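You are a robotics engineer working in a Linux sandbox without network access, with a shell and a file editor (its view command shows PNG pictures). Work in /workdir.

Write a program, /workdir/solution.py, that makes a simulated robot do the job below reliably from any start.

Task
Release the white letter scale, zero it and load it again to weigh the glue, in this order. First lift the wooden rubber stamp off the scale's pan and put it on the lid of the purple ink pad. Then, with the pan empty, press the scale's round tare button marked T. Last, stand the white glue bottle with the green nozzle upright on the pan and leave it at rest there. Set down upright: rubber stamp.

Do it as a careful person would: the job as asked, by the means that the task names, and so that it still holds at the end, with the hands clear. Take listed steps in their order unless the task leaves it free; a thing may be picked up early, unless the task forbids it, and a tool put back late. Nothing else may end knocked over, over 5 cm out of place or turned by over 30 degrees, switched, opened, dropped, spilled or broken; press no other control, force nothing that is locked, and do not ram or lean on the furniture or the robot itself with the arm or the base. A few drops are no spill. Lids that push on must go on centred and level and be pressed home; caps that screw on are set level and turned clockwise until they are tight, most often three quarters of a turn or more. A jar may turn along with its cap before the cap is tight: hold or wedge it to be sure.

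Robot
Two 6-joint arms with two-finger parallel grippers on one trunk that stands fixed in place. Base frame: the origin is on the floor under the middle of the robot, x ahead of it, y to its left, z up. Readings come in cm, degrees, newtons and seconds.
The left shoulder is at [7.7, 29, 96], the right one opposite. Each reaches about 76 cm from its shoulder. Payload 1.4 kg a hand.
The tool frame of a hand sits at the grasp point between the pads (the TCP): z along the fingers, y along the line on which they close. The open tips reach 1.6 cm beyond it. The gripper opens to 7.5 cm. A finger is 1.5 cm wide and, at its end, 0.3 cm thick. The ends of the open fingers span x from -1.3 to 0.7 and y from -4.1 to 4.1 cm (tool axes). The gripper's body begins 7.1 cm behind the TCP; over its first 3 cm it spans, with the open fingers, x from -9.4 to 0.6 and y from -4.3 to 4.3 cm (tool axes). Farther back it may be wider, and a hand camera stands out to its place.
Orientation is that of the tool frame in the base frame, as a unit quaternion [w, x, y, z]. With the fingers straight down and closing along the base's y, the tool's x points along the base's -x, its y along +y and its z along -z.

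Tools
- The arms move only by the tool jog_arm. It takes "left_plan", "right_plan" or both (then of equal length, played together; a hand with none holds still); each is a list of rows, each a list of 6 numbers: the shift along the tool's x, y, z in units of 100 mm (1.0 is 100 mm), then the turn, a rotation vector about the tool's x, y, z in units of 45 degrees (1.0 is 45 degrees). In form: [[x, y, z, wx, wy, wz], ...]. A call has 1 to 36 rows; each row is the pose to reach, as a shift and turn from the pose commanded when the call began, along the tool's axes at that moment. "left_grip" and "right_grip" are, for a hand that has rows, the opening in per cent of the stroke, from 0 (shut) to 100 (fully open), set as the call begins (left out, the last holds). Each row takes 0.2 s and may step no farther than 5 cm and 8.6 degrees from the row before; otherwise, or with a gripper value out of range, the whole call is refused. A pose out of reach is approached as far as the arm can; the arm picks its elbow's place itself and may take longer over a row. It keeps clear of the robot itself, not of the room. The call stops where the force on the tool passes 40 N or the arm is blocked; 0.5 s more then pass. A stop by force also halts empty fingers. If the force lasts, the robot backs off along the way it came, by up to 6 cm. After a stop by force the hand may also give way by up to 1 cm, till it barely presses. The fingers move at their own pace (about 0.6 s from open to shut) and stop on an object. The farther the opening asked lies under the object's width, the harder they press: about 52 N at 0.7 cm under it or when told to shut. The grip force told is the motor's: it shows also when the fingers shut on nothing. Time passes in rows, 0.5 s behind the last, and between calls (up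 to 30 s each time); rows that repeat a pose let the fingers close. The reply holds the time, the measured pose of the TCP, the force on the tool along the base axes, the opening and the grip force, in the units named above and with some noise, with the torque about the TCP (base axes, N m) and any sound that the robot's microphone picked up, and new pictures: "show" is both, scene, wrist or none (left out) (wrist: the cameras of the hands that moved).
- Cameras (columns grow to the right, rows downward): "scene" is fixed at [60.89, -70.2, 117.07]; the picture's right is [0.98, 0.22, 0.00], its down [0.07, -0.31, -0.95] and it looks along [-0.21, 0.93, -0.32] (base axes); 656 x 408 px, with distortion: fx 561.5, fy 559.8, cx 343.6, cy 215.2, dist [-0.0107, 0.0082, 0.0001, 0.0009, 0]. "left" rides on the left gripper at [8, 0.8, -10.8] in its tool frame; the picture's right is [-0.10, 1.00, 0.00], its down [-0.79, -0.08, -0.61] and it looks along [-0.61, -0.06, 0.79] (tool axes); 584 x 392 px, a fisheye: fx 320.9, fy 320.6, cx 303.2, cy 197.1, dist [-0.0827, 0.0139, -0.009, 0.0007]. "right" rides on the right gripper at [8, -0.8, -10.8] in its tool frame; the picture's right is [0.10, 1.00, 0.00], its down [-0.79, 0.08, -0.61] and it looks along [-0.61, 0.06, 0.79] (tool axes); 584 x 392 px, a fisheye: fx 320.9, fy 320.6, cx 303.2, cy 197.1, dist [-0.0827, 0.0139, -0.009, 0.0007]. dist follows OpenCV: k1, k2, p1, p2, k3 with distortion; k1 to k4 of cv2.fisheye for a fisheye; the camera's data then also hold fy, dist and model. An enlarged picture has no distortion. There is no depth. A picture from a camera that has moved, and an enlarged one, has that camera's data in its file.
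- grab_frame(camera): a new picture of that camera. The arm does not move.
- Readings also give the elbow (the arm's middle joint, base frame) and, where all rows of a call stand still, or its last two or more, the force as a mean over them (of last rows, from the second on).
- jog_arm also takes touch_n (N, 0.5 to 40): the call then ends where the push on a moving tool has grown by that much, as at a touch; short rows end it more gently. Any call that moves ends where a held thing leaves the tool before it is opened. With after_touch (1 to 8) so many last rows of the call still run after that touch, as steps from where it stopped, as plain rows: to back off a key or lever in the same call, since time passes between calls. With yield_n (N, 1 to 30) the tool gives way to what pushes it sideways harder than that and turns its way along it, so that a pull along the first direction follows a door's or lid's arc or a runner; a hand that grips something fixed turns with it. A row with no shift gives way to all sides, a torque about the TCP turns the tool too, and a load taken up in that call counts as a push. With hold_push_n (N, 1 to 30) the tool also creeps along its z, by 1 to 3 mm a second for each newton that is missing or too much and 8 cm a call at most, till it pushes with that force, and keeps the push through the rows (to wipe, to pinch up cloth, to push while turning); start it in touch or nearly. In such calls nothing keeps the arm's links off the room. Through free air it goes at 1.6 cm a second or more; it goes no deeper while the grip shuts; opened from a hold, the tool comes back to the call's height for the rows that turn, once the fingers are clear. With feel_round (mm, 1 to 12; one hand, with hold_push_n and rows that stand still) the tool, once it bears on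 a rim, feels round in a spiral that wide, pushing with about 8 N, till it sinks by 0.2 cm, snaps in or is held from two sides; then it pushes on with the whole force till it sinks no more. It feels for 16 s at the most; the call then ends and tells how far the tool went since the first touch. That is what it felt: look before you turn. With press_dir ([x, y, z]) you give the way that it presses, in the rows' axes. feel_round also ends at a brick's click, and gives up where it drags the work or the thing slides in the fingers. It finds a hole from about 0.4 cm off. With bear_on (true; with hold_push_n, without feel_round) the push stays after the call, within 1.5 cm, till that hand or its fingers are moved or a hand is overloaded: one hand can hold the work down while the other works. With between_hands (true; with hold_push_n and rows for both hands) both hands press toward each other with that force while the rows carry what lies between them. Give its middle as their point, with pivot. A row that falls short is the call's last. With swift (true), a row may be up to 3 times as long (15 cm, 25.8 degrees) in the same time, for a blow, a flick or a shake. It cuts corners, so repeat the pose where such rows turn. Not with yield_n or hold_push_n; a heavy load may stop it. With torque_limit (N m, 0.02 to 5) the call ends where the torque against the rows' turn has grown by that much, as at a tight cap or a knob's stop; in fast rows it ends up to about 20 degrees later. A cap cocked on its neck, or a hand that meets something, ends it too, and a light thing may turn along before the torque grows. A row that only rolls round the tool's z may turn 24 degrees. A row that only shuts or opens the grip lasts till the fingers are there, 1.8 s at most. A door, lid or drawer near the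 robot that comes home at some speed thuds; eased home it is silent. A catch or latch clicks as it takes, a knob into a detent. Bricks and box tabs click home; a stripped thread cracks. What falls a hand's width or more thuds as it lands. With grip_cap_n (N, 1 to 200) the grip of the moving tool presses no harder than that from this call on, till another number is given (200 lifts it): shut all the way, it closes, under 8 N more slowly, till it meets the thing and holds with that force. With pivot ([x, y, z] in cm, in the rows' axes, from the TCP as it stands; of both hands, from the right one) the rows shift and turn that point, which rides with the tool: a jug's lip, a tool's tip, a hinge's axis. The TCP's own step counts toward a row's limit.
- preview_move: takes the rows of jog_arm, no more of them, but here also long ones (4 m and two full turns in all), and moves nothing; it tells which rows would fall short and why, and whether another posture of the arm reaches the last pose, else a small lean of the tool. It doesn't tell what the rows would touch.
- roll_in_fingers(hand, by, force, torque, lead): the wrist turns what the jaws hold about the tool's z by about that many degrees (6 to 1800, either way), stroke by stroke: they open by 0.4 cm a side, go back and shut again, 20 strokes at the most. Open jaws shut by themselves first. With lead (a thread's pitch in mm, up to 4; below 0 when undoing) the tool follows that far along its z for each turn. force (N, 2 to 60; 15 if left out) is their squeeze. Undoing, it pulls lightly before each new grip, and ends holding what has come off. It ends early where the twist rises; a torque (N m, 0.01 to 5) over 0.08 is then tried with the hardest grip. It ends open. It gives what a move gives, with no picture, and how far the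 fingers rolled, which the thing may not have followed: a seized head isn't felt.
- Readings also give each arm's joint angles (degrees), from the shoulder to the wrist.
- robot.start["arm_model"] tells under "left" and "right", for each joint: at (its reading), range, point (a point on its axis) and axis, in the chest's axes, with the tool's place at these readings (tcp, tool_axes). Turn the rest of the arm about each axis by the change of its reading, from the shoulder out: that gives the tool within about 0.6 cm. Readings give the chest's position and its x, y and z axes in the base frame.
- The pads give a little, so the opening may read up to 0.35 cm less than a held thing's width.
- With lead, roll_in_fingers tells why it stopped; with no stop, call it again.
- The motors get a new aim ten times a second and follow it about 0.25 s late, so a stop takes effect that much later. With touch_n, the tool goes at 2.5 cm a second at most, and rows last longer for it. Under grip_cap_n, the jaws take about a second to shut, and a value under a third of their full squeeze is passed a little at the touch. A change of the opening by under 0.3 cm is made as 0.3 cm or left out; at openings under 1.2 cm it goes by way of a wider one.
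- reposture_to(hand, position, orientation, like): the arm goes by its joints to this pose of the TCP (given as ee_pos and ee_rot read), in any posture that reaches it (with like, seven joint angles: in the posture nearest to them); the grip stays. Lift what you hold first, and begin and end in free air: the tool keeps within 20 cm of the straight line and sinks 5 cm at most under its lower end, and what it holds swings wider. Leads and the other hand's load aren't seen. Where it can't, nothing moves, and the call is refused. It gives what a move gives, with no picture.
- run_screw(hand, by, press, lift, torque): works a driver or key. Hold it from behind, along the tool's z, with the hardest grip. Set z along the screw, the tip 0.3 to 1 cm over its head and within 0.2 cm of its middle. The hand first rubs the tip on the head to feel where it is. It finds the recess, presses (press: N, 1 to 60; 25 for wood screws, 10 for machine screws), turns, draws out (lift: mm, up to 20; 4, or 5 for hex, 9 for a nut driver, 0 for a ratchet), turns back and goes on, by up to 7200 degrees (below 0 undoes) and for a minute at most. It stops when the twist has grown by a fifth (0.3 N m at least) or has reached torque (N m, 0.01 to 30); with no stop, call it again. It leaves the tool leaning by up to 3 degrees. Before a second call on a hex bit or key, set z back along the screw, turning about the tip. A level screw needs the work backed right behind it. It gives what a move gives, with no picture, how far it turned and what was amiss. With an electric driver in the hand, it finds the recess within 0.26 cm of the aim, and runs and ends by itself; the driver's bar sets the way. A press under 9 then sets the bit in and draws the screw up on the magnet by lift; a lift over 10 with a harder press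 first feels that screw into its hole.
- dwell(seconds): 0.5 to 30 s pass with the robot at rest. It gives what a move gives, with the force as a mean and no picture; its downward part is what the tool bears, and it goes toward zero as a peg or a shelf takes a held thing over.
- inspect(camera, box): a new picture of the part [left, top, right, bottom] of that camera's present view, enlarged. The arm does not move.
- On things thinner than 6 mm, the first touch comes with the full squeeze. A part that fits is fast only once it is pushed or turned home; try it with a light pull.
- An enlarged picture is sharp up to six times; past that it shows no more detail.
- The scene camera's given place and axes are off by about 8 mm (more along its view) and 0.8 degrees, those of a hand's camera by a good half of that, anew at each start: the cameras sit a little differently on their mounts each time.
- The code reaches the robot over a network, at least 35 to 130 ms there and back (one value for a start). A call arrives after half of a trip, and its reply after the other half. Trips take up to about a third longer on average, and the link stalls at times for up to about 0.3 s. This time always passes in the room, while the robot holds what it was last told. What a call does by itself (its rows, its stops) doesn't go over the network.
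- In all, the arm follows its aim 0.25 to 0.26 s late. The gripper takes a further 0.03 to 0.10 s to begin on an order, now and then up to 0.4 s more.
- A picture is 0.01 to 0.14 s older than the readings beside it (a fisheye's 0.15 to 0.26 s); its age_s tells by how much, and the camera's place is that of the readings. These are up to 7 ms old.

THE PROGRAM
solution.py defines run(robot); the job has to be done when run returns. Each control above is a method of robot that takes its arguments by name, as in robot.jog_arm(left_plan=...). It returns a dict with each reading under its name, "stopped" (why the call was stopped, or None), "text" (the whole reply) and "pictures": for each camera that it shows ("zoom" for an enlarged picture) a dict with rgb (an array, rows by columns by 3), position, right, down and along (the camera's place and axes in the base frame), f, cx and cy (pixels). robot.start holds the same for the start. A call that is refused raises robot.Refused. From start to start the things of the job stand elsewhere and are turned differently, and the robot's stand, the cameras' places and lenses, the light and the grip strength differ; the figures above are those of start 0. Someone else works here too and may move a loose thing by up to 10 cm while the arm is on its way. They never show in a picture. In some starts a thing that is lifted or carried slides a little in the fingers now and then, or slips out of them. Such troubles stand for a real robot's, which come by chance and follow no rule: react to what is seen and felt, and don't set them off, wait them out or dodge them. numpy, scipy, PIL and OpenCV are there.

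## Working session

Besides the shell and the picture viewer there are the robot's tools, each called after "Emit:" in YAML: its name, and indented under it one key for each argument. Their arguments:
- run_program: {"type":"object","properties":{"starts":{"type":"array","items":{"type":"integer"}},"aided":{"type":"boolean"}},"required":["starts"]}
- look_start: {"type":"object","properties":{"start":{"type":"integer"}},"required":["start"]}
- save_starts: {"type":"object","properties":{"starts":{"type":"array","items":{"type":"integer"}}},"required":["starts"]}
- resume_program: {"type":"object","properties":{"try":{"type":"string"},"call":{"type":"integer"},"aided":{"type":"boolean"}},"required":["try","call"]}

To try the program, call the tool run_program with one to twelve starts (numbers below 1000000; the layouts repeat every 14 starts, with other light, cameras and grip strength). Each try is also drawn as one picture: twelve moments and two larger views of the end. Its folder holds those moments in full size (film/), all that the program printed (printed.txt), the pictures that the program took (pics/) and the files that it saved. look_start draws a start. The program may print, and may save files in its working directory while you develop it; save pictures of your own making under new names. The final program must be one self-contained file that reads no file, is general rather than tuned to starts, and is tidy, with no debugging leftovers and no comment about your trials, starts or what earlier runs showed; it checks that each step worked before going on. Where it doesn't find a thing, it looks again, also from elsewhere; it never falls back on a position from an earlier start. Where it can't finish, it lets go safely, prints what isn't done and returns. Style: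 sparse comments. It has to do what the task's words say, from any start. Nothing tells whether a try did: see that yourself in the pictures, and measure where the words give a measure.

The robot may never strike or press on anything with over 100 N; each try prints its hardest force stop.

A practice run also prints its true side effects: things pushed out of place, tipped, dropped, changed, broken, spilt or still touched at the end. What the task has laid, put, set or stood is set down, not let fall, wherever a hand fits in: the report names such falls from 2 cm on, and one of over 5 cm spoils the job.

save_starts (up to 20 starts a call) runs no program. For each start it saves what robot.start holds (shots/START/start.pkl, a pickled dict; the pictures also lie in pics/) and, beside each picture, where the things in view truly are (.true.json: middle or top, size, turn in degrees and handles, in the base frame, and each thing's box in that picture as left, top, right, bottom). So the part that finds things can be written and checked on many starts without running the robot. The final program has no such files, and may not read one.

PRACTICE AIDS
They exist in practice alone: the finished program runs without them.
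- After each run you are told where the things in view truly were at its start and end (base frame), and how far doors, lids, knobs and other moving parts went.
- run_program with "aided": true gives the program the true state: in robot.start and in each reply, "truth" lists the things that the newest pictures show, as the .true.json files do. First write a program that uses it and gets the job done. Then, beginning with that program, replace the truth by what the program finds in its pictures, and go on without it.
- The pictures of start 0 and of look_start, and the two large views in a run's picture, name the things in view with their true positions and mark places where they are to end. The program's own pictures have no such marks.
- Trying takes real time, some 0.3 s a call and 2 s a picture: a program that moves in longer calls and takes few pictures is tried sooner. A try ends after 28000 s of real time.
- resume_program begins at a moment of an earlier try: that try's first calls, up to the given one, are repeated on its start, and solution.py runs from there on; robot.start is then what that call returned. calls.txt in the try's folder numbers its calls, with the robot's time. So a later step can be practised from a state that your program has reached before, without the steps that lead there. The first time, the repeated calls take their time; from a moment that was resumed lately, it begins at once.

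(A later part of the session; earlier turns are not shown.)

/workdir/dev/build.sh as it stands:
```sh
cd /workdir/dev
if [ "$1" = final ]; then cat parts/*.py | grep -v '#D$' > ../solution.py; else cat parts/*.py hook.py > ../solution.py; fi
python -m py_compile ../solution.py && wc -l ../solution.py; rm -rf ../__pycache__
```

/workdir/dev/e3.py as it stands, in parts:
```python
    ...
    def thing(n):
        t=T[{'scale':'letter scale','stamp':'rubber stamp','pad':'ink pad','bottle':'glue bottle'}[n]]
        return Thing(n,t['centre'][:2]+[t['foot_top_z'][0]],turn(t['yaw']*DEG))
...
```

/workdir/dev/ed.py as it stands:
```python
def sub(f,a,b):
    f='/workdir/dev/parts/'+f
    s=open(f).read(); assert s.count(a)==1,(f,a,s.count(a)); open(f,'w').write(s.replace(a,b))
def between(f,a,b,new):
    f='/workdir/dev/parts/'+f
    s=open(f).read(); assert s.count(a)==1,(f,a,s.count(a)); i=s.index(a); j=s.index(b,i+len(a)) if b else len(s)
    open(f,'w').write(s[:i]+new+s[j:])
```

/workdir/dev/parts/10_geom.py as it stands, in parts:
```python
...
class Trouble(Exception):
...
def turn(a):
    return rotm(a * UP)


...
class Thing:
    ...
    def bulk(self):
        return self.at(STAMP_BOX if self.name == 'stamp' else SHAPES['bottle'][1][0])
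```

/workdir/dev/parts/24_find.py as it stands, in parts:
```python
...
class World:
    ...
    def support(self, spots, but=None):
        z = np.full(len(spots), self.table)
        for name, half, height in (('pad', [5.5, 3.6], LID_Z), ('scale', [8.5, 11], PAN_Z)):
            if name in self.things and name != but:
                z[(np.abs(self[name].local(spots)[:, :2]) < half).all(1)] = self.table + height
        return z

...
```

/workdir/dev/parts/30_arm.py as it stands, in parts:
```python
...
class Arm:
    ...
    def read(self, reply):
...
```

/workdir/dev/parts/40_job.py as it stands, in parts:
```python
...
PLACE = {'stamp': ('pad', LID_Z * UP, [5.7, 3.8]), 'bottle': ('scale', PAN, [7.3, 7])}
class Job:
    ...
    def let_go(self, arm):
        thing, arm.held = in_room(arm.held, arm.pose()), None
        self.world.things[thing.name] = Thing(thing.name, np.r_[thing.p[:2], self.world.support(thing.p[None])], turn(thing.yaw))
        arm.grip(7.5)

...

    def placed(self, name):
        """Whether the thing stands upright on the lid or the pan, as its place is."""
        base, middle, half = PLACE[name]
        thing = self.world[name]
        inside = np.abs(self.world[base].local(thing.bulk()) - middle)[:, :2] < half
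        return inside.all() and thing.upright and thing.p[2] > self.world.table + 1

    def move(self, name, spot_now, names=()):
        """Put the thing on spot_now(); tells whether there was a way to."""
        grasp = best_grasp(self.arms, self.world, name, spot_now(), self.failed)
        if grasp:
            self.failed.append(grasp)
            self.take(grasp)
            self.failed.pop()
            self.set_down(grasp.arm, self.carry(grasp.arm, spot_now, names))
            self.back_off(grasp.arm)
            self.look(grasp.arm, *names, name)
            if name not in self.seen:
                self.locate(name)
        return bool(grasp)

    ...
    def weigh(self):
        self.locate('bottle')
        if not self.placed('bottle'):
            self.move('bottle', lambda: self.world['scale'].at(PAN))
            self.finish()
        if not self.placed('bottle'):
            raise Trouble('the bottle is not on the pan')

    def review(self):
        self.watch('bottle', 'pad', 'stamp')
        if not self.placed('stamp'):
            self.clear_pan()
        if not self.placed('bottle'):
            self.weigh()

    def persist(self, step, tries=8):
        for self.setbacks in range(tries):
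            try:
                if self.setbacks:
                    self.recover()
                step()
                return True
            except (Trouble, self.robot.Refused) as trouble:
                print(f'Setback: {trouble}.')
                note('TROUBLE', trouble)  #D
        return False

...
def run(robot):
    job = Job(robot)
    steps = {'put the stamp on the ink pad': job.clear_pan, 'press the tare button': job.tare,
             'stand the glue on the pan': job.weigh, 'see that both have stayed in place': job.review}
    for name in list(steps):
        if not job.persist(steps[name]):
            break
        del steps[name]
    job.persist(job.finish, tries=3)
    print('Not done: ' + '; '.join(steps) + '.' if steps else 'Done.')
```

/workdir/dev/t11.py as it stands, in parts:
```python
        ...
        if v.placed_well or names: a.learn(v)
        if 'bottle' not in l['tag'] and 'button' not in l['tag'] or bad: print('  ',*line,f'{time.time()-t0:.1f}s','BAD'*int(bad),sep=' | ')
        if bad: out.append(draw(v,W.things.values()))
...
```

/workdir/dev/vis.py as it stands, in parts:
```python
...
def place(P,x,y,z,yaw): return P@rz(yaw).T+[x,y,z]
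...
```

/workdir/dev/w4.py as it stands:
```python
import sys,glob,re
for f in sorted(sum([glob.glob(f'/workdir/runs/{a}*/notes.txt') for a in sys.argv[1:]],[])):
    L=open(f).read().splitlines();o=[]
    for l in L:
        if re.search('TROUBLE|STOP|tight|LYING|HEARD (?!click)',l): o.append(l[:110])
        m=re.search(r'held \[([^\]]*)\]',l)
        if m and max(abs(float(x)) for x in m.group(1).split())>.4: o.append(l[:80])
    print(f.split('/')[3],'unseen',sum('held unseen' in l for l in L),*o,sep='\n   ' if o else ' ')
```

View /workdir/dev/a.png

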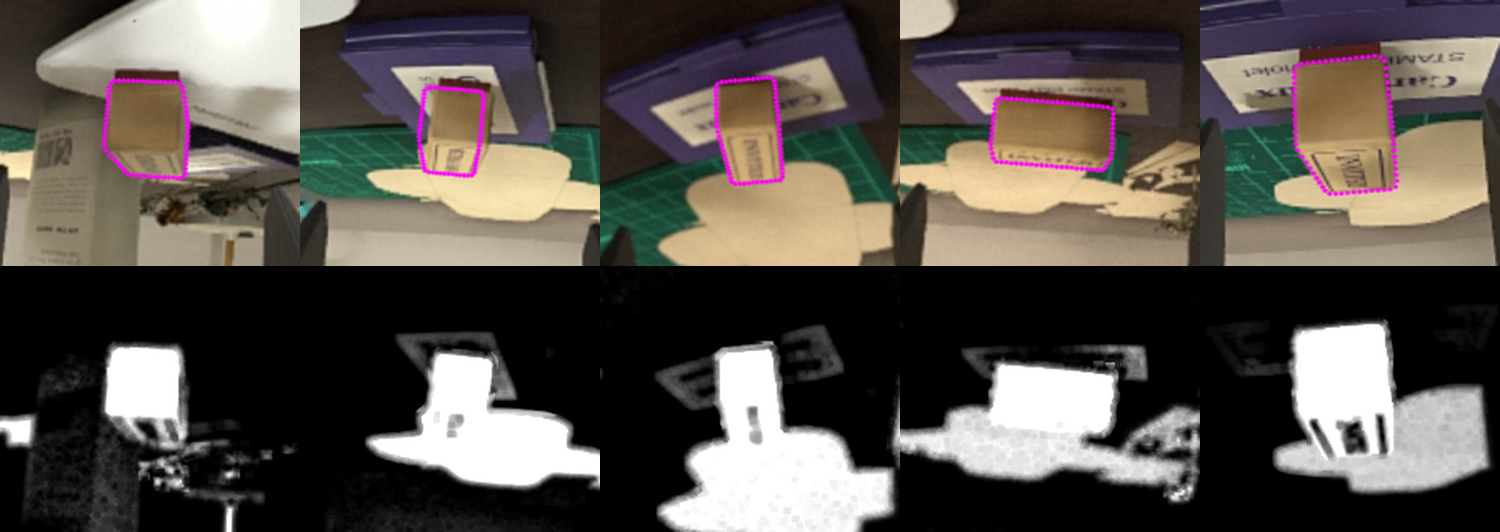

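```bash
cd /workdir/dev; python - <<'E'
from ed import *
between('40_job.py',"    def placed(","    def move(",'''    def placed(self, name):
        """Whether the thing rests on the lid or the pan, whichever is its place."""
        base, middle, half = PLACE[name]
        local = self.world[base].local(self.world[name].bulk()) - middle
        return (np.abs(local[:, :2]) < half).all() and local[:, 2].min() > -.8

''')
sub('40_job.py',"""            self.weigh()

""","""            self.weigh()
        if not self.world['stamp'].upright:
            raise Trouble('the stamp has toppled')

""")
sub('40_job.py',"'see that both have stayed in place'","'leave both upright in their places'")
sub('40_job.py',"except (Trouble, self.robot.Refused) as trouble:","except (Trouble, self.robot.Refused, np.linalg.LinAlgError) as trouble:")
sub('40_job.py',"""        self.world.things[thing.name] = Thing(thing.name, np.r_[thing.p[:2], self.world.support(thing.p[None])], turn(thing.yaw))
""","""        foot = np.r_[thing.p[:2], self.world.support(thing.p[None])]
        self.world.things[thing.name] = Thing(thing.name, foot, turn(thing.yaw))
""")
E
sh build.sh; python - <<'E'
import re
s=open('/workdir/dev/w4.py').read().replace("sep='\\n   ' if o else ' '","sep=' | '");open('/workdir/dev/w4.py','w').write(s)
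E
```

```text
1452 ../solution.py
```

Emit:
run_program:
  starts: [215,226,231]

```text
start 215: the program ran to its end; ended at 135 s after 132 calls; force stops 0; side effects: none; picture: runs/015_start215/film.png
truly, at the start (base frame, cm): rubber stamp middle [53.2, -1.0, 79.2], turned 8.0 degrees; ink pad middle [48.0, 19.5, 76.6], turned 44.0 degrees; letter scale tare button middle [45.9, -11.4, 77.9], slid to -0.0 (shut 0.0, open 0.2); glue bottle middle [62.3, 14.9, 84.2], turned 35.0 degrees; letter scale pan top [49.4, -0.1, 77.8], turned -45.0 degrees; ink pad lid middle [47.9, 19.6, 77.4], turned to -0.0 degrees (shut 0.0, open 125.0); letter scale middle [48.1, -1.4, 76.9], turned -45.0 degrees; glue nozzle middle [62.3, 14.9, 93.5], turned to 0.0 degrees (shut 0.0, open 180.0); left table drawer middle [25.9, 28.8, 66.4], slid to 0.0 (shut 0.0, open 31.0); long thin paper wedge middle [58.5, 33.0, 76.0], its own corners [[53.8, 31.5, 76.0], [54.4, 30.3, 76.0], [63.1, 35.0, 76.0], [62.7, 35.2, 76.0]], 100% lying open; long wide paper wedge middle [58.9, 34.4, 76.0], its own corners [[53.6, 33.5, 76.1], [53.7, 31.6, 76.0], [64.2, 36.2, 76.1], [53.6, 33.5, 76.1]], 100% lying open; paper strip middle [59.9, 36.5, 76.0], its own corners [[57.8, 34.5, 76.0], [57.8, 34.5, 76.0], [61.5, 38.1, 76.0], [59.9, 37.4, 76.0]], 100% lying open; paper strip middle [58.0, 39.1, 76.0], its own corners [[55.4, 38.8, 76.0], [60.2, 37.9, 76.0], [60.6, 39.5, 76.0], [55.7, 40.1, 76.0]], 100% lying open; letter middle [32.5, 53.8, 76.0], its own corners [[21.7, 49.1, 76.0], [29.8, 42.3, 76.0], [43.3, 58.4, 76.0], [35.2, 65.2, 76.0]], 100% lying open
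truly, at the end (base frame, cm): rubber stamp middle [48.5, 19.4, 78.9], turned 1.0 degrees; ink pad middle [48.0, 19.5, 76.6], turned 44.0 degrees; letter scale tare button middle [45.9, -11.4, 77.9], slid to -0.0 (shut 0.0, open 0.2); glue bottle middle [50.6, -0.5, 86.0], turned 26.0 degrees; letter scale pan top [49.4, -0.1, 77.8], turned -45.0 degrees; letter middle [32.5, 53.8, 76.0], its own corners [[21.7, 49.1, 76.0], [29.8, 42.3, 76.0], [43.3, 58.4, 76.0], [35.2, 65.2, 76.0]], 100% lying open; left table drawer middle [25.9, 28.8, 66.4], slid to 0.0 (shut 0.0, open 31.0); ink pad lid middle [47.9, 19.6, 77.4], turned to -0.0 degrees (shut 0.0, open 125.0); glue nozzle middle [50.6, -0.5, 95.3], turned to 0.0 degrees (shut 0.0, open 180.0); long wide paper wedge middle [58.9, 34.4, 76.0], its own corners [[53.6, 33.5, 76.1], [53.7, 31.6, 76.0], [64.2, 36.2, 76.1], [53.6, 33.5, 76.1]], 100% lying open; chrysanthemum spray middle [52.3, 41.9, 78.2], turned -45.0 degrees; long thin paper wedge middle [58.5, 33.0, 76.0], its own corners [[53.8, 31.5, 76.0], [54.4, 30.3, 76.0], [63.1, 35.0, 76.0], [62.7, 35.2, 76.0]], 100% lying open; paper strip middle [58.0, 39.1, 76.0], its own corners [[55.4, 38.8, 76.0], [60.2, 37.9, 76.0], [60.6, 39.5, 76.0], [55.7, 40.1, 76.0]], 100% lying open; paper strip middle [59.9, 36.5, 76.0], its own corners [[57.8, 34.5, 76.0], [57.8, 34.5, 76.0], [61.5, 38.1, 76.0], [59.9, 37.4, 76.0]], 100% lying open; letter scale middle [48.1, -1.4, 76.9], turned -45.0 degrees; chrysanthemum spray middle [55.8, 41.3, 78.0], turned -45.0 degrees
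truly, parts that move: letter scale tare button slides from 0 (shut) to 2 (open) mm: -0 at the start, -0 to 2 on the way, -0 at the end; ink pad lid turns from 0 (shut) to 125 (open) degrees: -0 at the start, -0 to -0 on the way, -0 at the end; glue nozzle turns from 0 (shut) to 180 (open) degrees: 0 at the start, 0 to 0 on the way, 0 at the end; left table drawer slides from 0 (shut) to 310 (open) mm: 0 at the start, 0 to 0 on the way, 0 at the end; right table drawer slides from 0 (shut) to 310 (open) mm: 0 at the start, 0 to 0 on the way, 0 at the end
Setback: the stamp has moved.
Done.

start 226: the program ran to its end; ended at 135 s after 132 calls; force stops 0; side effects: none; picture: runs/015_start226/film.png
truly, at the start (base frame, cm): rubber stamp middle [58.5, 1.9, 79.2], turned 134.0 degrees; ink pad middle [59.0, 16.3, 76.6], turned -61.0 degrees; letter scale tare button middle [49.4, -14.9, 77.9], slid to -0.0 (shut 0.0, open 0.2); glue bottle middle [70.7, -4.7, 84.2], turned 69.0 degrees; letter scale pan top [52.9, -3.7, 77.8], turned -45.0 degrees; letter scale middle [51.6, -4.9, 76.9], turned -45.0 degrees; left table drawer middle [29.5, 25.2, 66.4], slid to 0.0 (shut 0.0, open 31.0); ink pad lid middle [59.2, 16.4, 77.4], turned to -0.0 degrees (shut 0.0, open 125.0); glue nozzle middle [70.7, -4.7, 93.5], turned to 0.0 degrees (shut 0.0, open 180.0); long thin paper wedge middle [62.1, 29.4, 76.0], its own corners [[57.3, 28.0, 76.0], [57.9, 26.7, 76.0], [66.7, 31.4, 76.0], [66.3, 31.7, 76.0]], 100% lying open; long wide paper wedge middle [62.5, 30.8, 76.0], its own corners [[57.1, 30.0, 76.1], [57.2, 28.1, 76.0], [67.8, 32.6, 76.1], [57.1, 30.0, 76.1]], 100% lying open; letter middle [36.1, 50.2, 76.0], its own corners [[25.3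, 45.5, 76.0], [33.3, 38.8, 76.0], [46.8, 54.9, 76.0], [38.8, 61.6, 76.0]], 100% lying open
truly, at the end (base frame, cm): rubber stamp middle [59.5, 16.3, 78.9], turned 135.0 degrees; ink pad middle [59.1, 16.3, 76.6], turned -61.0 degrees; letter scale tare button middle [49.4, -14.9, 77.9], slid to -0.0 (shut 0.0, open 0.2); glue bottle middle [53.8, -4.3, 86.0], turned 62.0 degrees; letter scale pan top [52.9, -3.7, 77.8], turned -45.0 degrees; letter middle [36.1, 50.2, 76.0], its own corners [[25.3, 45.5, 76.0], [33.3, 38.8, 76.0], [46.8, 54.9, 76.0], [38.8, 61.6, 76.0]], 100% lying open; left table drawer middle [29.5, 25.2, 66.4], slid to 0.0 (shut 0.0, open 31.0); glue nozzle middle [53.8, -4.3, 95.3], turned to 0.0 degrees (shut 0.0, open 180.0); chrysanthemum spray middle [55.9, 38.3, 78.2], turned -45.0 degrees; long wide paper wedge middle [62.5, 30.8, 76.0], its own corners [[57.1, 30.0, 76.1], [57.2, 28.1, 76.0], [67.8, 32.6, 76.1], [57.1, 30.0, 76.1]], 100% lying open; long thin paper wedge middle [62.1, 29.4, 76.0], its own corners [[57.3, 28.0, 76.0], [57.9, 26.7, 76.0], [66.7, 31.4, 76.0], [66.3, 31.7, 76.0]], 100% lying open; paper strip middle [61.5, 35.5, 76.0], its own corners [[58.9, 35.3, 76.0], [63.7, 34.3, 76.0], [64.1, 36.0, 76.0], [59.2, 36.5, 76.0]], 100% lying open; ink pad lid middle [59.2, 16.4, 77.4], turned to -0.0 degrees (shut 0.0, open 125.0); letter scale middle [51.6, -4.9, 76.9], turned -45.0 degrees
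truly, parts that move: letter scale tare button slides from 0 (shut) to 2 (open) mm: -0 at the start, -0 to 2 on the way, -0 at the end; left table drawer slides from 0 (shut) to 310 (open) mm: 0 at the start, 0 to 0 on the way, 0 at the end; ink pad lid turns from 0 (shut) to 125 (open) degrees: -0 at the start, -0 to -0 on the way, -0 at the end; glue nozzle turns from 0 (shut) to 180 (open) degrees: 0 at the start, 0 to 0 on the way, 0 at the end; right table drawer slides from 0 (shut) to 310 (open) mm: 0 at the start, 0 to 0 on the way, 0 at the end
Done.

start 231: the program ran to its end; ended at 206 s after 188 calls; force stops 0; side effects: none; picture: runs/015_start231/film.png
truly, at the start (base frame, cm): rubber stamp middle [57.8, 6.6, 79.2], turned -141.0 degrees; ink pad middle [55.2, 22.7, 76.6], turned 128.0 degrees; letter scale tare button middle [49.4, -7.8, 77.9], slid to -0.0 (shut 0.0, open 0.2); glue bottle middle [68.0, 12.8, 84.2], turned 161.0 degrees; letter scale pan top [52.9, 3.4, 77.8], turned -45.0 degrees; letter scale middle [51.6, 2.1, 76.9], turned -45.0 degrees; ink pad lid middle [55.1, 22.6, 77.4], turned to -0.0 degrees (shut 0.0, open 125.0); left table drawer middle [29.5, 32.3, 66.4], slid to 0.0 (shut 0.0, open 31.0); glue nozzle middle [68.0, 12.8, 93.5], turned to 0.0 degrees (shut 0.0, open 180.0)
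truly, at the end (base frame, cm): rubber stamp middle [55.7, 22.6, 78.9], turned -128.0 degrees; ink pad middle [55.2, 22.7, 76.6], turned 128.0 degrees; letter scale tare button middle [49.4, -7.8, 77.9], slid to -0.0 (shut 0.0, open 0.2); glue bottle middle [53.8, 2.8, 86.0], turned 156.0 degrees; letter scale pan top [52.9, 3.4, 77.8], turned -45.0 degrees; left table drawer middle [29.5, 32.3, 66.4], slid to 0.0 (shut 0.0, open 31.0); letter middle [36.1, 57.3, 76.0], its own corners [[25.3, 52.6, 76.0], [33.3, 45.9, 76.0], [46.8, 61.9, 76.0], [38.8, 68.7, 76.0]], 100% lying open; ink pad lid middle [55.1, 22.6, 77.4], turned to -0.0 degrees (shut 0.0, open 125.0); glue nozzle middle [53.8, 2.8, 95.3], turned to 0.1 degrees (shut 0.0, open 180.0); long wide paper wedge middle [62.5, 37.9, 76.0], its own corners [[57.1, 37.0, 76.1], [57.2, 35.1, 76.0], [67.8, 39.7, 76.1], [57.1, 37.0, 76.1]], 100% lying open; long thin paper wedge middle [62.1, 36.5, 76.0], its own corners [[57.3, 35.0, 76.0], [57.9, 33.8, 76.0], [66.7, 38.5, 76.0], [66.3, 38.7, 76.0]], 100% lying open
truly, parts that move: letter scale tare button slides from 0 (shut) to 2 (open) mm: -0 at the start, -0 to 2 on the way, -0 at the end; ink pad lid turns from 0 (shut) to 125 (open) degrees: -0 at the start, -0 to -0 on the way, -0 at the end; left table drawer slides from 0 (shut) to 310 (open) mm: 0 at the start, 0 to 0 on the way, 0 at the end; glue nozzle turns from 0 (shut) to 180 (open) degrees: 0 at the start, 0 to 0.1 on the way, 0.1 at the end; right table drawer slides from 0 (shut) to 310 (open) mm: 0 at the start, 0 to 0 on the way, 0 at the end
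Setback: the bottle has caught on something.
Setback: the bottle has slipped.
Done.
```

```bash
cd /workdir/dev; python w4.py 015 | cut -c1-700; awk -F'[[|]' '$2>=88 && $2<=170' ../runs/015_start231/notes.txt | grep -v 'rubber\|tips\|ok0 e[0-9.]*$' | cut -c1-135
```

```text
015_start215 | unseen | 0 | [15|16] TROUBLE the stamp has moved
015_start226 | unseen | 0 | [102|103] tight route 0.65
015_start231 | unseen | 0 | [105|112] STOP left stopped in row 3 (left hand): the held thing left the tool; the commanded pose is now the  | [105|112] TROUBLE the bottle has caught on something | [130|142] TROUBLE the bottle has slipped | [156|172] held [-0.08 -0.22 -0.45] [-0.5   0.1  -1.16] 0.91 0.41
[88|89] look scene ok1 bottle=[69.  13.8 76.2] y160 a0.84 s0.79
[88|89] plan bottle 1.73 left 2.85 0.00 72.00
[92|97] look left ok1 bottle=[69.1 14.2 76.2] y162 a0.97 s0.95 e4.7
[96|102] look left ok0 bottle=[69.1 14.4 76.2] y162 a0.96 s0.45 e4.3
[98|104] look left ok0 bottle=[69.1 14.4 76.2] y160 a1.00 s0.38 e4.3
[102|109] closed 2.76 [0.08 0.04 0.  ] lag -0.58 [-4.2 -0.1  0.5]
[102|109] carry [-14.93  -9.84   3.1 ] lag -0.58 [-4.2 -0.1  0.5] 2.76 
[104|110] held [ 0.16 -0.1   0.01] [-0.45 -0.66 -0.31] 0.92 0.34
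[104|110] carry [-14.73  -9.93   2.87] lag 1.94 [ 0.2 -0.5 -3.9] 2.76 
[105|112] STOP left stopped in row 3 (left hand): the held thing left the tool; the commanded pose is now the measured one [-0.4 -0.9  
[105|112] TROUBLE the bottle has caught on something
[106|113] down [-0.02 -0.02  3.39] lag -0.55 [ 0.9 -0.3  1.8] 
[107|114] down [ 0.05 -0.02  3.41] lag -1.16 [-0.2 -0.3  2.9] 
[108|115] down [ 0.17 -0.05  3.41] lag -1.75 [-4.6  0.8  1.6] 
[109|116] down [ 0.21 -0.07  3.43] lag -2.35 [-4.1 -0.1  3.2] 
[110|118] down [ 0.29 -0.26  3.39] lag -2.90 [-8.6  2.4  2.1] 
[115|124] look left ok0 bottle=[68.9 14.5 76.2] y159 a0.95 s0.53 e4.4
[115|124] plan bottle 1.73 left 2.85 0.00 72.00
[118|127] look left ok1 bottle=[68.3 14.5 76.2] y160 a0.93 s0.94 e4.7
[121|131] look left ok0 bottle=[68.2 14.6 76.2] y159 a1.00 s0.45 e4.3
[124|134] look left ok0 bottle=[68.2 14.8 76.2] y158 a1.00 s0.40 e4.2
[127|139] closed 2.76 [ 0.04  0.07 -0.01] lag -0.53 [-3.3  1.7  0.6]
[127|139] carry [-14.   -10.23   3.1 ] lag -0.53 [-3.3  1.7  0.6] 2.76 
[129|140] held [ 0.04 -0.1   0.04] [-0.59 -0.23 -0.36] 0.90 0.35
[129|140] carry [-13.7  -10.24   2.89] lag 2.02 [-0.5 -0.4 -4.5] 2.76 
[130|142] TROUBLE the bottle has slipped
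[131|143] down [ 0.16 -0.05  2.56] lag 1.22 [ 3.7 -1.1  0.4] 
[132|144] down [ 0.2  -0.09  2.55] lag 0.24 [2.2 1.  1.5] 
[133|145] down [ 0.22 -0.09  2.52] lag -0.71 [ 0.4 -0.8  2.6] 
[134|146] down [ 0.23 -0.09  2.51] lag -1.28 [ 0.1 -0.1  2.7] 
[135|147] down [ 0.26 -0.06  2.48] lag -1.84 [-5.8  1.6  1.8] 
[136|148] down [ 0.27 -0.16  2.44] lag -2.39 [-6.4  0.8  3.9] 
[137|149] down [ 0.3  -0.05  2.44] lag -2.97 [-7.9  1.9  2.8] 
[142|156] look left ok0 bottle=[67.5 15.  76.2] y157 a0.94 s0.56 e4.5
[142|156] plan bottle 1.73 left 2.85 0.00 72.00
[145|159] look left ok1 bottle=[67.1 14.9 76.2] y158 a0.95 s0.92 e4.7
[148|163] look left ok0 bottle=[67.1 15.  76.2] y158 a0.98 s0.46 e4.3
[151|166] look left ok0 bottle=[67.1 15.1 76.2] y157 a0.98 s0.43 e4.3
[154|170] closed 2.76 [-0.05  0.09 -0.01] lag -0.51 [-3.5  0.9  0.8]
[154|170] carry [-12.9  -10.61   3.1 ] lag -0.51 [-3.5  0.9  0.8] 2.76 
[156|172] held [-0.08 -0.22 -0.45] [-0.5   0.1  -1.16] 0.91 0.41
[156|172] carry [-12.66 -10.68   3.35] lag 2.04 [-0.9 -0.4 -4.6] 2.76 
[158|174] held [-0.07 -0.24 -0.01] [-0.59  0.02 -1.19] 0.91 0.42
[158|174] carry [-12.15 -10.86   2.06] lag 3.72 [ 1.6 -0.9 -4.5] 2.76 
[160|176] held [-0.01 -0.25 -0.02] [ 0.02 -0.18 -1.02] 0.89 0.35
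[160|176] carry [-12.32 -10.86   0.03] lag 3.54 [ 3.4 -2.  -2.6] 2.76 
[162|177] held [ 0.01 -0.25 -0.03] [-0.16 -0.24 -1.07] 0.90 0.36
[162|177] carry [-10.6   -9.39  -0.1 ] lag 3.43 [ 7.  -1.3 -3.5] 2.76 
[164|179] held [-0.01 -0.25 -0.04] [-0.52 -0.16 -1.21] 0.87 0.43
[164|179] carry [-8.78 -7.75  0.04] lag 3.47 [ 6.6 -2.2 -2.6] 2.76 
[166|181] held [-0.02 -0.25 -0.01] [-0.7  -0.11 -1.27] 0.88 0.38
[166|181] carry [-6.94 -6.09 -0.16] lag 3.32 [10.  -1.9 -4.2] 2.76 
[168|183] held [-0.08 -0.24 -0.01] [-0.52  0.07 -1.21] 0.89 0.40
[168|183] carry [-5.01 -4.52 -0.07] lag 3.26 [ 5.5 -2.6 -2.5] 2.76 
[170|185] held [-0.   -0.23  0.01] [-1.03 -0.14 -1.33] 0.88 0.38
[170|185] carry [-3.24 -2.85 -0.1 ] lag 3.16 [-0.8  1.3 -2.6] 2.76 
```

View /workdir/runs/015_start231/film.png

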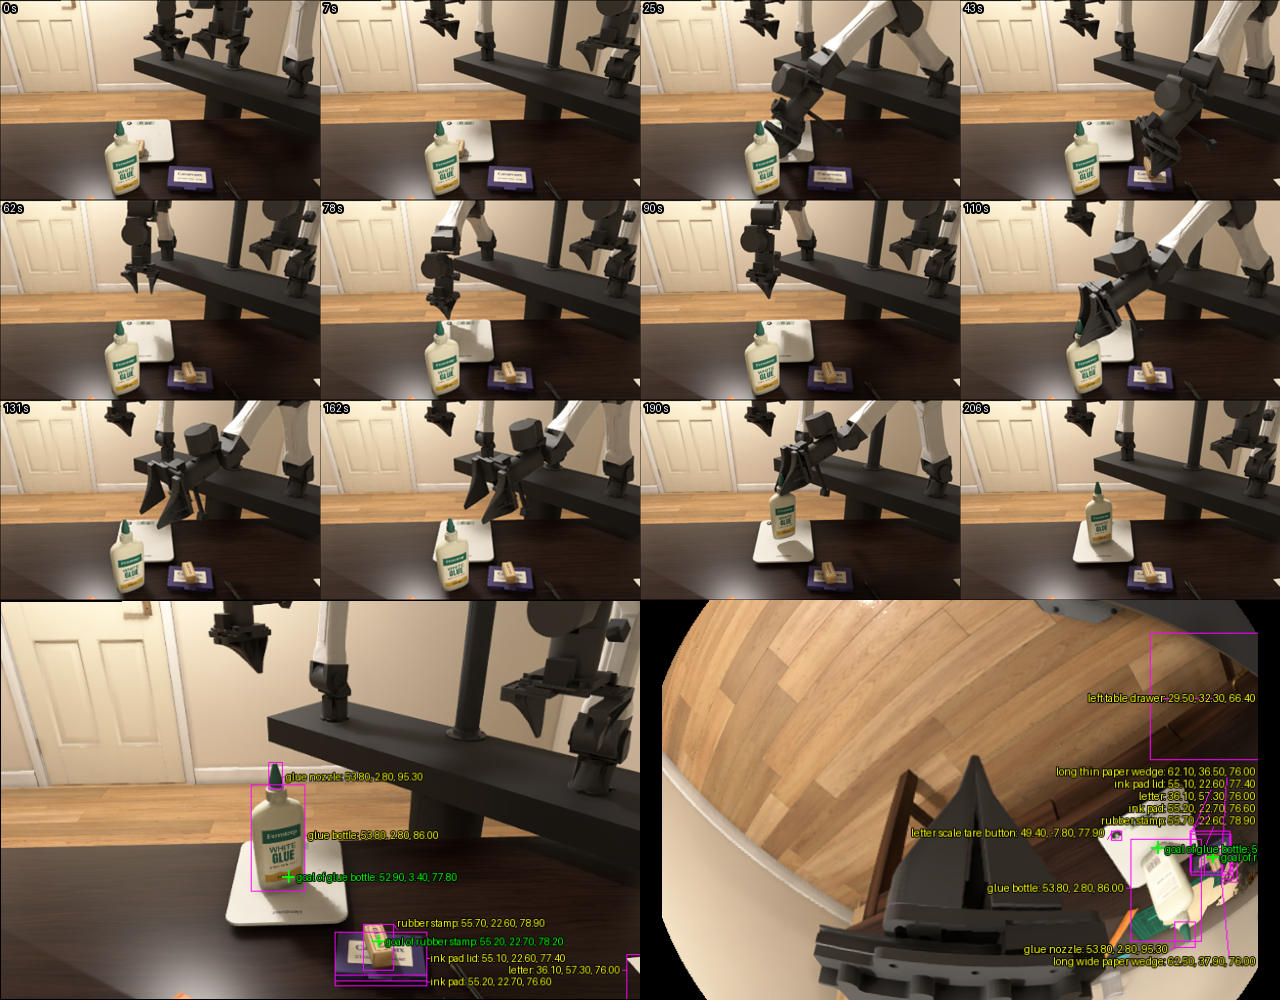

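```bash
cd /workdir/dev; cat build.sh; wc -l parts/*; cat parts/10_geom.py parts/20_view.py
```

```text
cd /workdir/dev
if [ "$1" = final ]; then cat parts/*.py | grep -v '#D$' > ../solution.py; else cat parts/*.py hook.py > ../solution.py; fi
python -m py_compile ../solution.py && wc -l ../solution.py; rm -rf ../__pycache__
  152 parts/10_geom.py
  111 parts/20_view.py
  170 parts/22_fit.py
  246 parts/24_find.py
  222 parts/30_arm.py
  133 parts/35_plan.py
  349 parts/40_job.py
 1383 total
"""Clear the letter scale, tare it and weigh the glue. Lengths in cm, angles in radians."""
import copy
import functools
import time

import cv2
import numpy as np
from scipy.spatial.transform import Rotation

UP = np.array([0.0, 0.0, 1.0])
DEG = np.pi / 180


class Trouble(Exception):
    pass


def unit(v):
    return np.asarray(v, float) / np.linalg.norm(v)


def rotm(v):
    return cv2.Rodrigues(np.asarray(v, float))[0]


def rotv(R):
    return cv2.Rodrigues(R)[0].ravel()


def proper(M):
    return Rotation.from_matrix(M).as_matrix()


def turn(a):
    return rotm(a * UP)


def wrap(a, period=2 * np.pi):
    return (a + period / 2) % period - period / 2


def heading(v):
    return np.arctan2(v[1], v[0])


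def level(a):
    return np.array([np.cos(a), np.sin(a), 0.0])


def flat(v):
    return np.hypot(v[0], v[1])


def tool(azimuth, tilt):
    """Fingers leaning by tilt from straight down toward azimuth, closing along a level line."""
    z = np.sin(tilt) * level(azimuth) - np.cos(tilt) * UP
    y = level(azimuth + np.pi / 2)
    return np.column_stack([np.cross(y, z), y, z])


def backed(pose, distance):
    return pose[0] - distance * pose[1][:, 2], pose[1]


def raised(pose, height):
    return pose[0] + height * UP, pose[1]


def between(a, b, t):
    return a[0] + t * (b[0] - a[0]), rotm(t * rotv(b[1] @ a[1].T)) @ a[1]


def ring(a, b, r, z, at=(0, 0), n=6):
    """Points round a level a-by-b rectangle with corner radius r."""
    out = []
    for k, (sx, sy) in enumerate([(1, 1), (-1, 1), (-1, -1), (1, -1)]):
        t = (k + np.linspace(0, 1, n)) * np.pi / 2
        out.append(np.c_[at[0] + sx * (a / 2 - r) + r * np.cos(t),
                         at[1] + sy * (b / 2 - r) + r * np.sin(t), np.full(n, z)])
    return np.unique(np.vstack(out).round(5), axis=0)


def solid(*rings, at=(0, 0)):
    return np.vstack([ring(*r, at=at) for r in rings])


def lathe(*profile, at=(0, 0)):
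    return solid(*[(d, d, d / 2, z) for d, z in profile], at=at)


def ovals(*profile):
    t = np.arange(24) * np.pi / 12
    x, y = (np.sign(v) * np.abs(v) ** .83 / 2 for v in (np.cos(t), np.sin(t)))
    return np.vstack([np.c_[a * x, b * y, np.full(24, z)] for a, b, z in profile])


def grid(*axes):
    return np.stack(np.meshgrid(*axes, indexing='ij'), -1).reshape(-1, len(axes))


# Shapes, each from the middle of its foot. A part is (convex points, map that is high inside, samples).
PAN_Z, LID_Z, CAP_Z = 1.8, 1.6, 15.2
PAN = np.array([0, 1.8, PAN_Z])
BUTTON = np.array([5.5, -8.6, 2.1])
DISPLAY = np.array([0, -8.55, PAN_Z])
WOOD = np.array([0, 0, 1.6])
GRIP = {'stamp': WOOD, 'bottle': CAP_Z * UP}
STAMP_BOX = solid((5.2, 2.4, 0, 0), (5.2, 2.4, 0, 2.8))
RUBBER = solid((4.9, 2.1, 0, 0), (4.9, 2.1, 0, .4))
CAP = np.vstack([lathe((2.85, 14.3), (2.85, 16.05)), lathe((1.8, 16.4))])
SHAPES = {
    'scale': [(solid((16.5, 21.5, 1.75, 1.8), (16.85, 21.85, 1.93, 1.73), (17, 22, 2, 1.55),
                     (17, 22, 2, 1.4), (16.6, 21.6, 1.8, 1.2)), 'light', 160),
              (ring(6, 2.4, 0, PAN_Z, DISPLAY), 'dim', 28),
              (lathe((1.75, 1.8), (1.75, 2.05), at=BUTTON), 'dim', 16)],
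    'stamp': [(solid((5.0, 2.2, .1, .4), (5.2, 2.4, .2, .55), (5.2, 2.4, .2, 2.6), (5.13, 2.33, .17, 2.73),
                     (4.9, 2.1, .1, 2.8)), 'wood', 70)],
    'pad': [(solid((11, 7.2, .1, 0), (11, 7.2, .1, LID_Z)), 'purple', 60),
            (ring(8.1, 4.0, 0, LID_Z), 'light', 48)],
    'bottle': [(lathe((1.75, 16.4), (1.78, 17.3), (1.45, 18.0), (.58, 19.45), (.3, 19.6)), 'green', 40),
               (ovals((6.6, 2.85, 0), (7.2, 3.4, .6), (7.6, 3.7, 7), (7.7, 3.75, 11), (7.5, 3.7, 12.2),
                      (6.6, 3.45, 13.1), (4.5, 2.95, 13.7), (2.7, 2.6, 14.1)), 'pale', 70)],
}


class Thing:
    def __init__(self, name, p, R):
        self.name, self.p, self.R = name, np.array(p, float), R

    def at(self, local):
        return local @ self.R.T + self.p

    def local(self, X):
        return (X - self.p) @ self.R

    @property
    def yaw(self):
        return heading(self.R[:, 0])

    @property
    def upright(self):
        return self.R[2, 2] > .95

    def copy(self):
        return Thing(self.name, self.p, self.R)

    def points(self):
        return self.at(np.vstack([part[0] for part in SHAPES[self.name]]))

    def bulk(self):
        return self.at(STAMP_BOX if self.name == 'stamp' else SHAPES['bottle'][1][0])


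def camera_pose(picture):
    return (np.array(picture['position'], float),
            proper(np.column_stack([picture['right'], picture['down'], picture['along']])))


def ramp(x, lo, hi):
    return np.clip((x - lo) / (hi - lo), 0, 1)


class View:
    """A picture and its camera, whose stated pose is off by error: a turn about pivot, then a shift."""
    arm = None

    def __init__(self, picture, c, R, pivot, error, cov):
        self.picture, self.rgb = picture, np.asarray(picture['rgb'])
        self.stated, self.pivot, self.cov = (c, R), pivot, cov
        self.white = np.percentile(self.rgb.reshape(-1, 3), 95, axis=0)
        self.maps = {}
        self.correct(error)

    def placed(self, error):
        W = rotm(error[:3])
        return self.pivot + error[3:] + W @ (self.stated[0] - self.pivot), W @ self.stated[1]

    def correct(self, error):
        self.error = error
        self.c, self.R = self.placed(error)

    def hand(self):
        return self.pivot + self.error[3:], rotm(self.error[:3]) @ self.tool_axes

    def pixels(self, X, pose=None):
        c, R = pose or (self.c, self.R)
        pic, (x, y, z) = self.picture, np.moveaxis((X - c) @ R, -1, 0)
        d = pic.get('dist')
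        if pic.get('model') == 'fisheye':
            r = np.hypot(x, y) + 1e-9
            t = np.arctan2(r, z)
            s = np.minimum(t, 1.2) ** 2
            k = t * (1 + s * (d[0] + s * (d[1] + s * (d[2] + s * d[3])))) / r
            u, v = x * k, y * k
        else:
            z = np.maximum(z, 1e-2)
            u, v = x / z, y / z
            if d is not None:
                s = np.minimum(u * u + v * v, 2)
                k = 1 + s * (d[0] + s * (d[1] + s * d[4]))
                u, v = (u * k + 2 * d[2] * u * v + d[3] * (s + 2 * u * u),
                        v * k + d[2] * (s + 2 * v * v) + 2 * d[3] * u * v)
        return np.stack([u * pic['f'] + pic['cx'], v * pic.get('fy', pic['f']) + pic['cy']], -1)

    def rays(self, uv):
        pic, uv = self.picture, np.atleast_2d(uv)
        u, v = (uv[:, 0] - pic['cx']) / pic['f'], (uv[:, 1] - pic['cy']) / pic.get('fy', pic['f'])
        z = np.ones(len(u))
        if pic.get('model') == 'fisheye':
            d, r = pic['dist'], np.hypot(u, v) + 1e-9
            t = r
            for _ in range(10):
                s = np.minimum(t, 1.2) ** 2
                t = r / (1 + s * (d[0] + s * (d[1] + s * (d[2] + s * d[3]))))
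            z = r / np.tan(t)
        D = np.c_[u, v, z] @ self.R.T
        return D / np.linalg.norm(D, axis=1)[:, None]

    def on_level(self, uv, z):
        D = self.rays(uv)
        return self.c + D * ((z - self.c[2]) / np.minimum(D[:, 2], -1e-3))[:, None]

    def sample(self, image, uv, outside=0.0):
        shape = uv.shape[:-1]
        uv = np.clip(uv, -9, 9000).astype(np.float32).reshape(-1, 2)
        n = len(uv)
        uv = np.resize(uv, (n // 1024 + 1, 1024, 2))
        out = cv2.remap(image, uv, None, cv2.INTER_LINEAR, borderValue=(outside,) * 3)
        return out.reshape(-1, *image.shape[2:])[:n].reshape(shape + image.shape[2:])

    def outline(self, P, n):
        """n points on the silhouette of the convex set P, their pixels and outward normals."""
        D = P - self.c
        U = D / np.linalg.norm(D, axis=1)[:, None]
        axis = unit(U.mean(0))
        if (U @ axis).min() < .2:
            axis = -UP
        e1 = unit(np.cross(axis, [.3, .9, .1]))
        plane = np.c_[D @ e1, D @ np.cross(axis, e1)] / np.maximum(D @ axis, 1e-2)[:, None]
        a = cv2.convexHull((plane * 1000).astype(np.float32), returnPoints=False).ravel()
        b = np.roll(a, -1)
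        length = np.linalg.norm(U[a] - U[b], axis=1) + 1e-12
        ends = np.r_[0, np.cumsum(length)]
        t = (np.arange(n) + .5) / n * ends[-1]
        i = np.searchsorted(ends, t) - 1
        edge = P[b[i]] - P[a[i]]
        X = P[a[i]] + edge * ((t - ends[i]) / length[i])[:, None]
        uv = self.pixels(X)
        d = self.pixels(X + .01 * edge) - uv
        return X, uv, np.c_[d[:, 1], -d[:, 0]] / (np.linalg.norm(d, axis=1)[:, None] + 1e-12)

    def cover(self, solids, grow=0):
        mask = np.zeros(self.rgb.shape[:2], np.uint8)
        for P in solids:
            if ((P - self.c) @ self.R[:, 2]).max() > 0:
                cv2.fillPoly(mask, [np.clip(self.outline(P, 100)[1], -3000, 3000).round().astype(np.int32)], 1)
        return cv2.dilate(mask, np.ones((2 * grow + 1,) * 2, np.uint8)) > 0


def scene_view(picture, error, cov):
    c, R = camera_pose(picture)
    return View(picture, c, R, c, error, cov)
```

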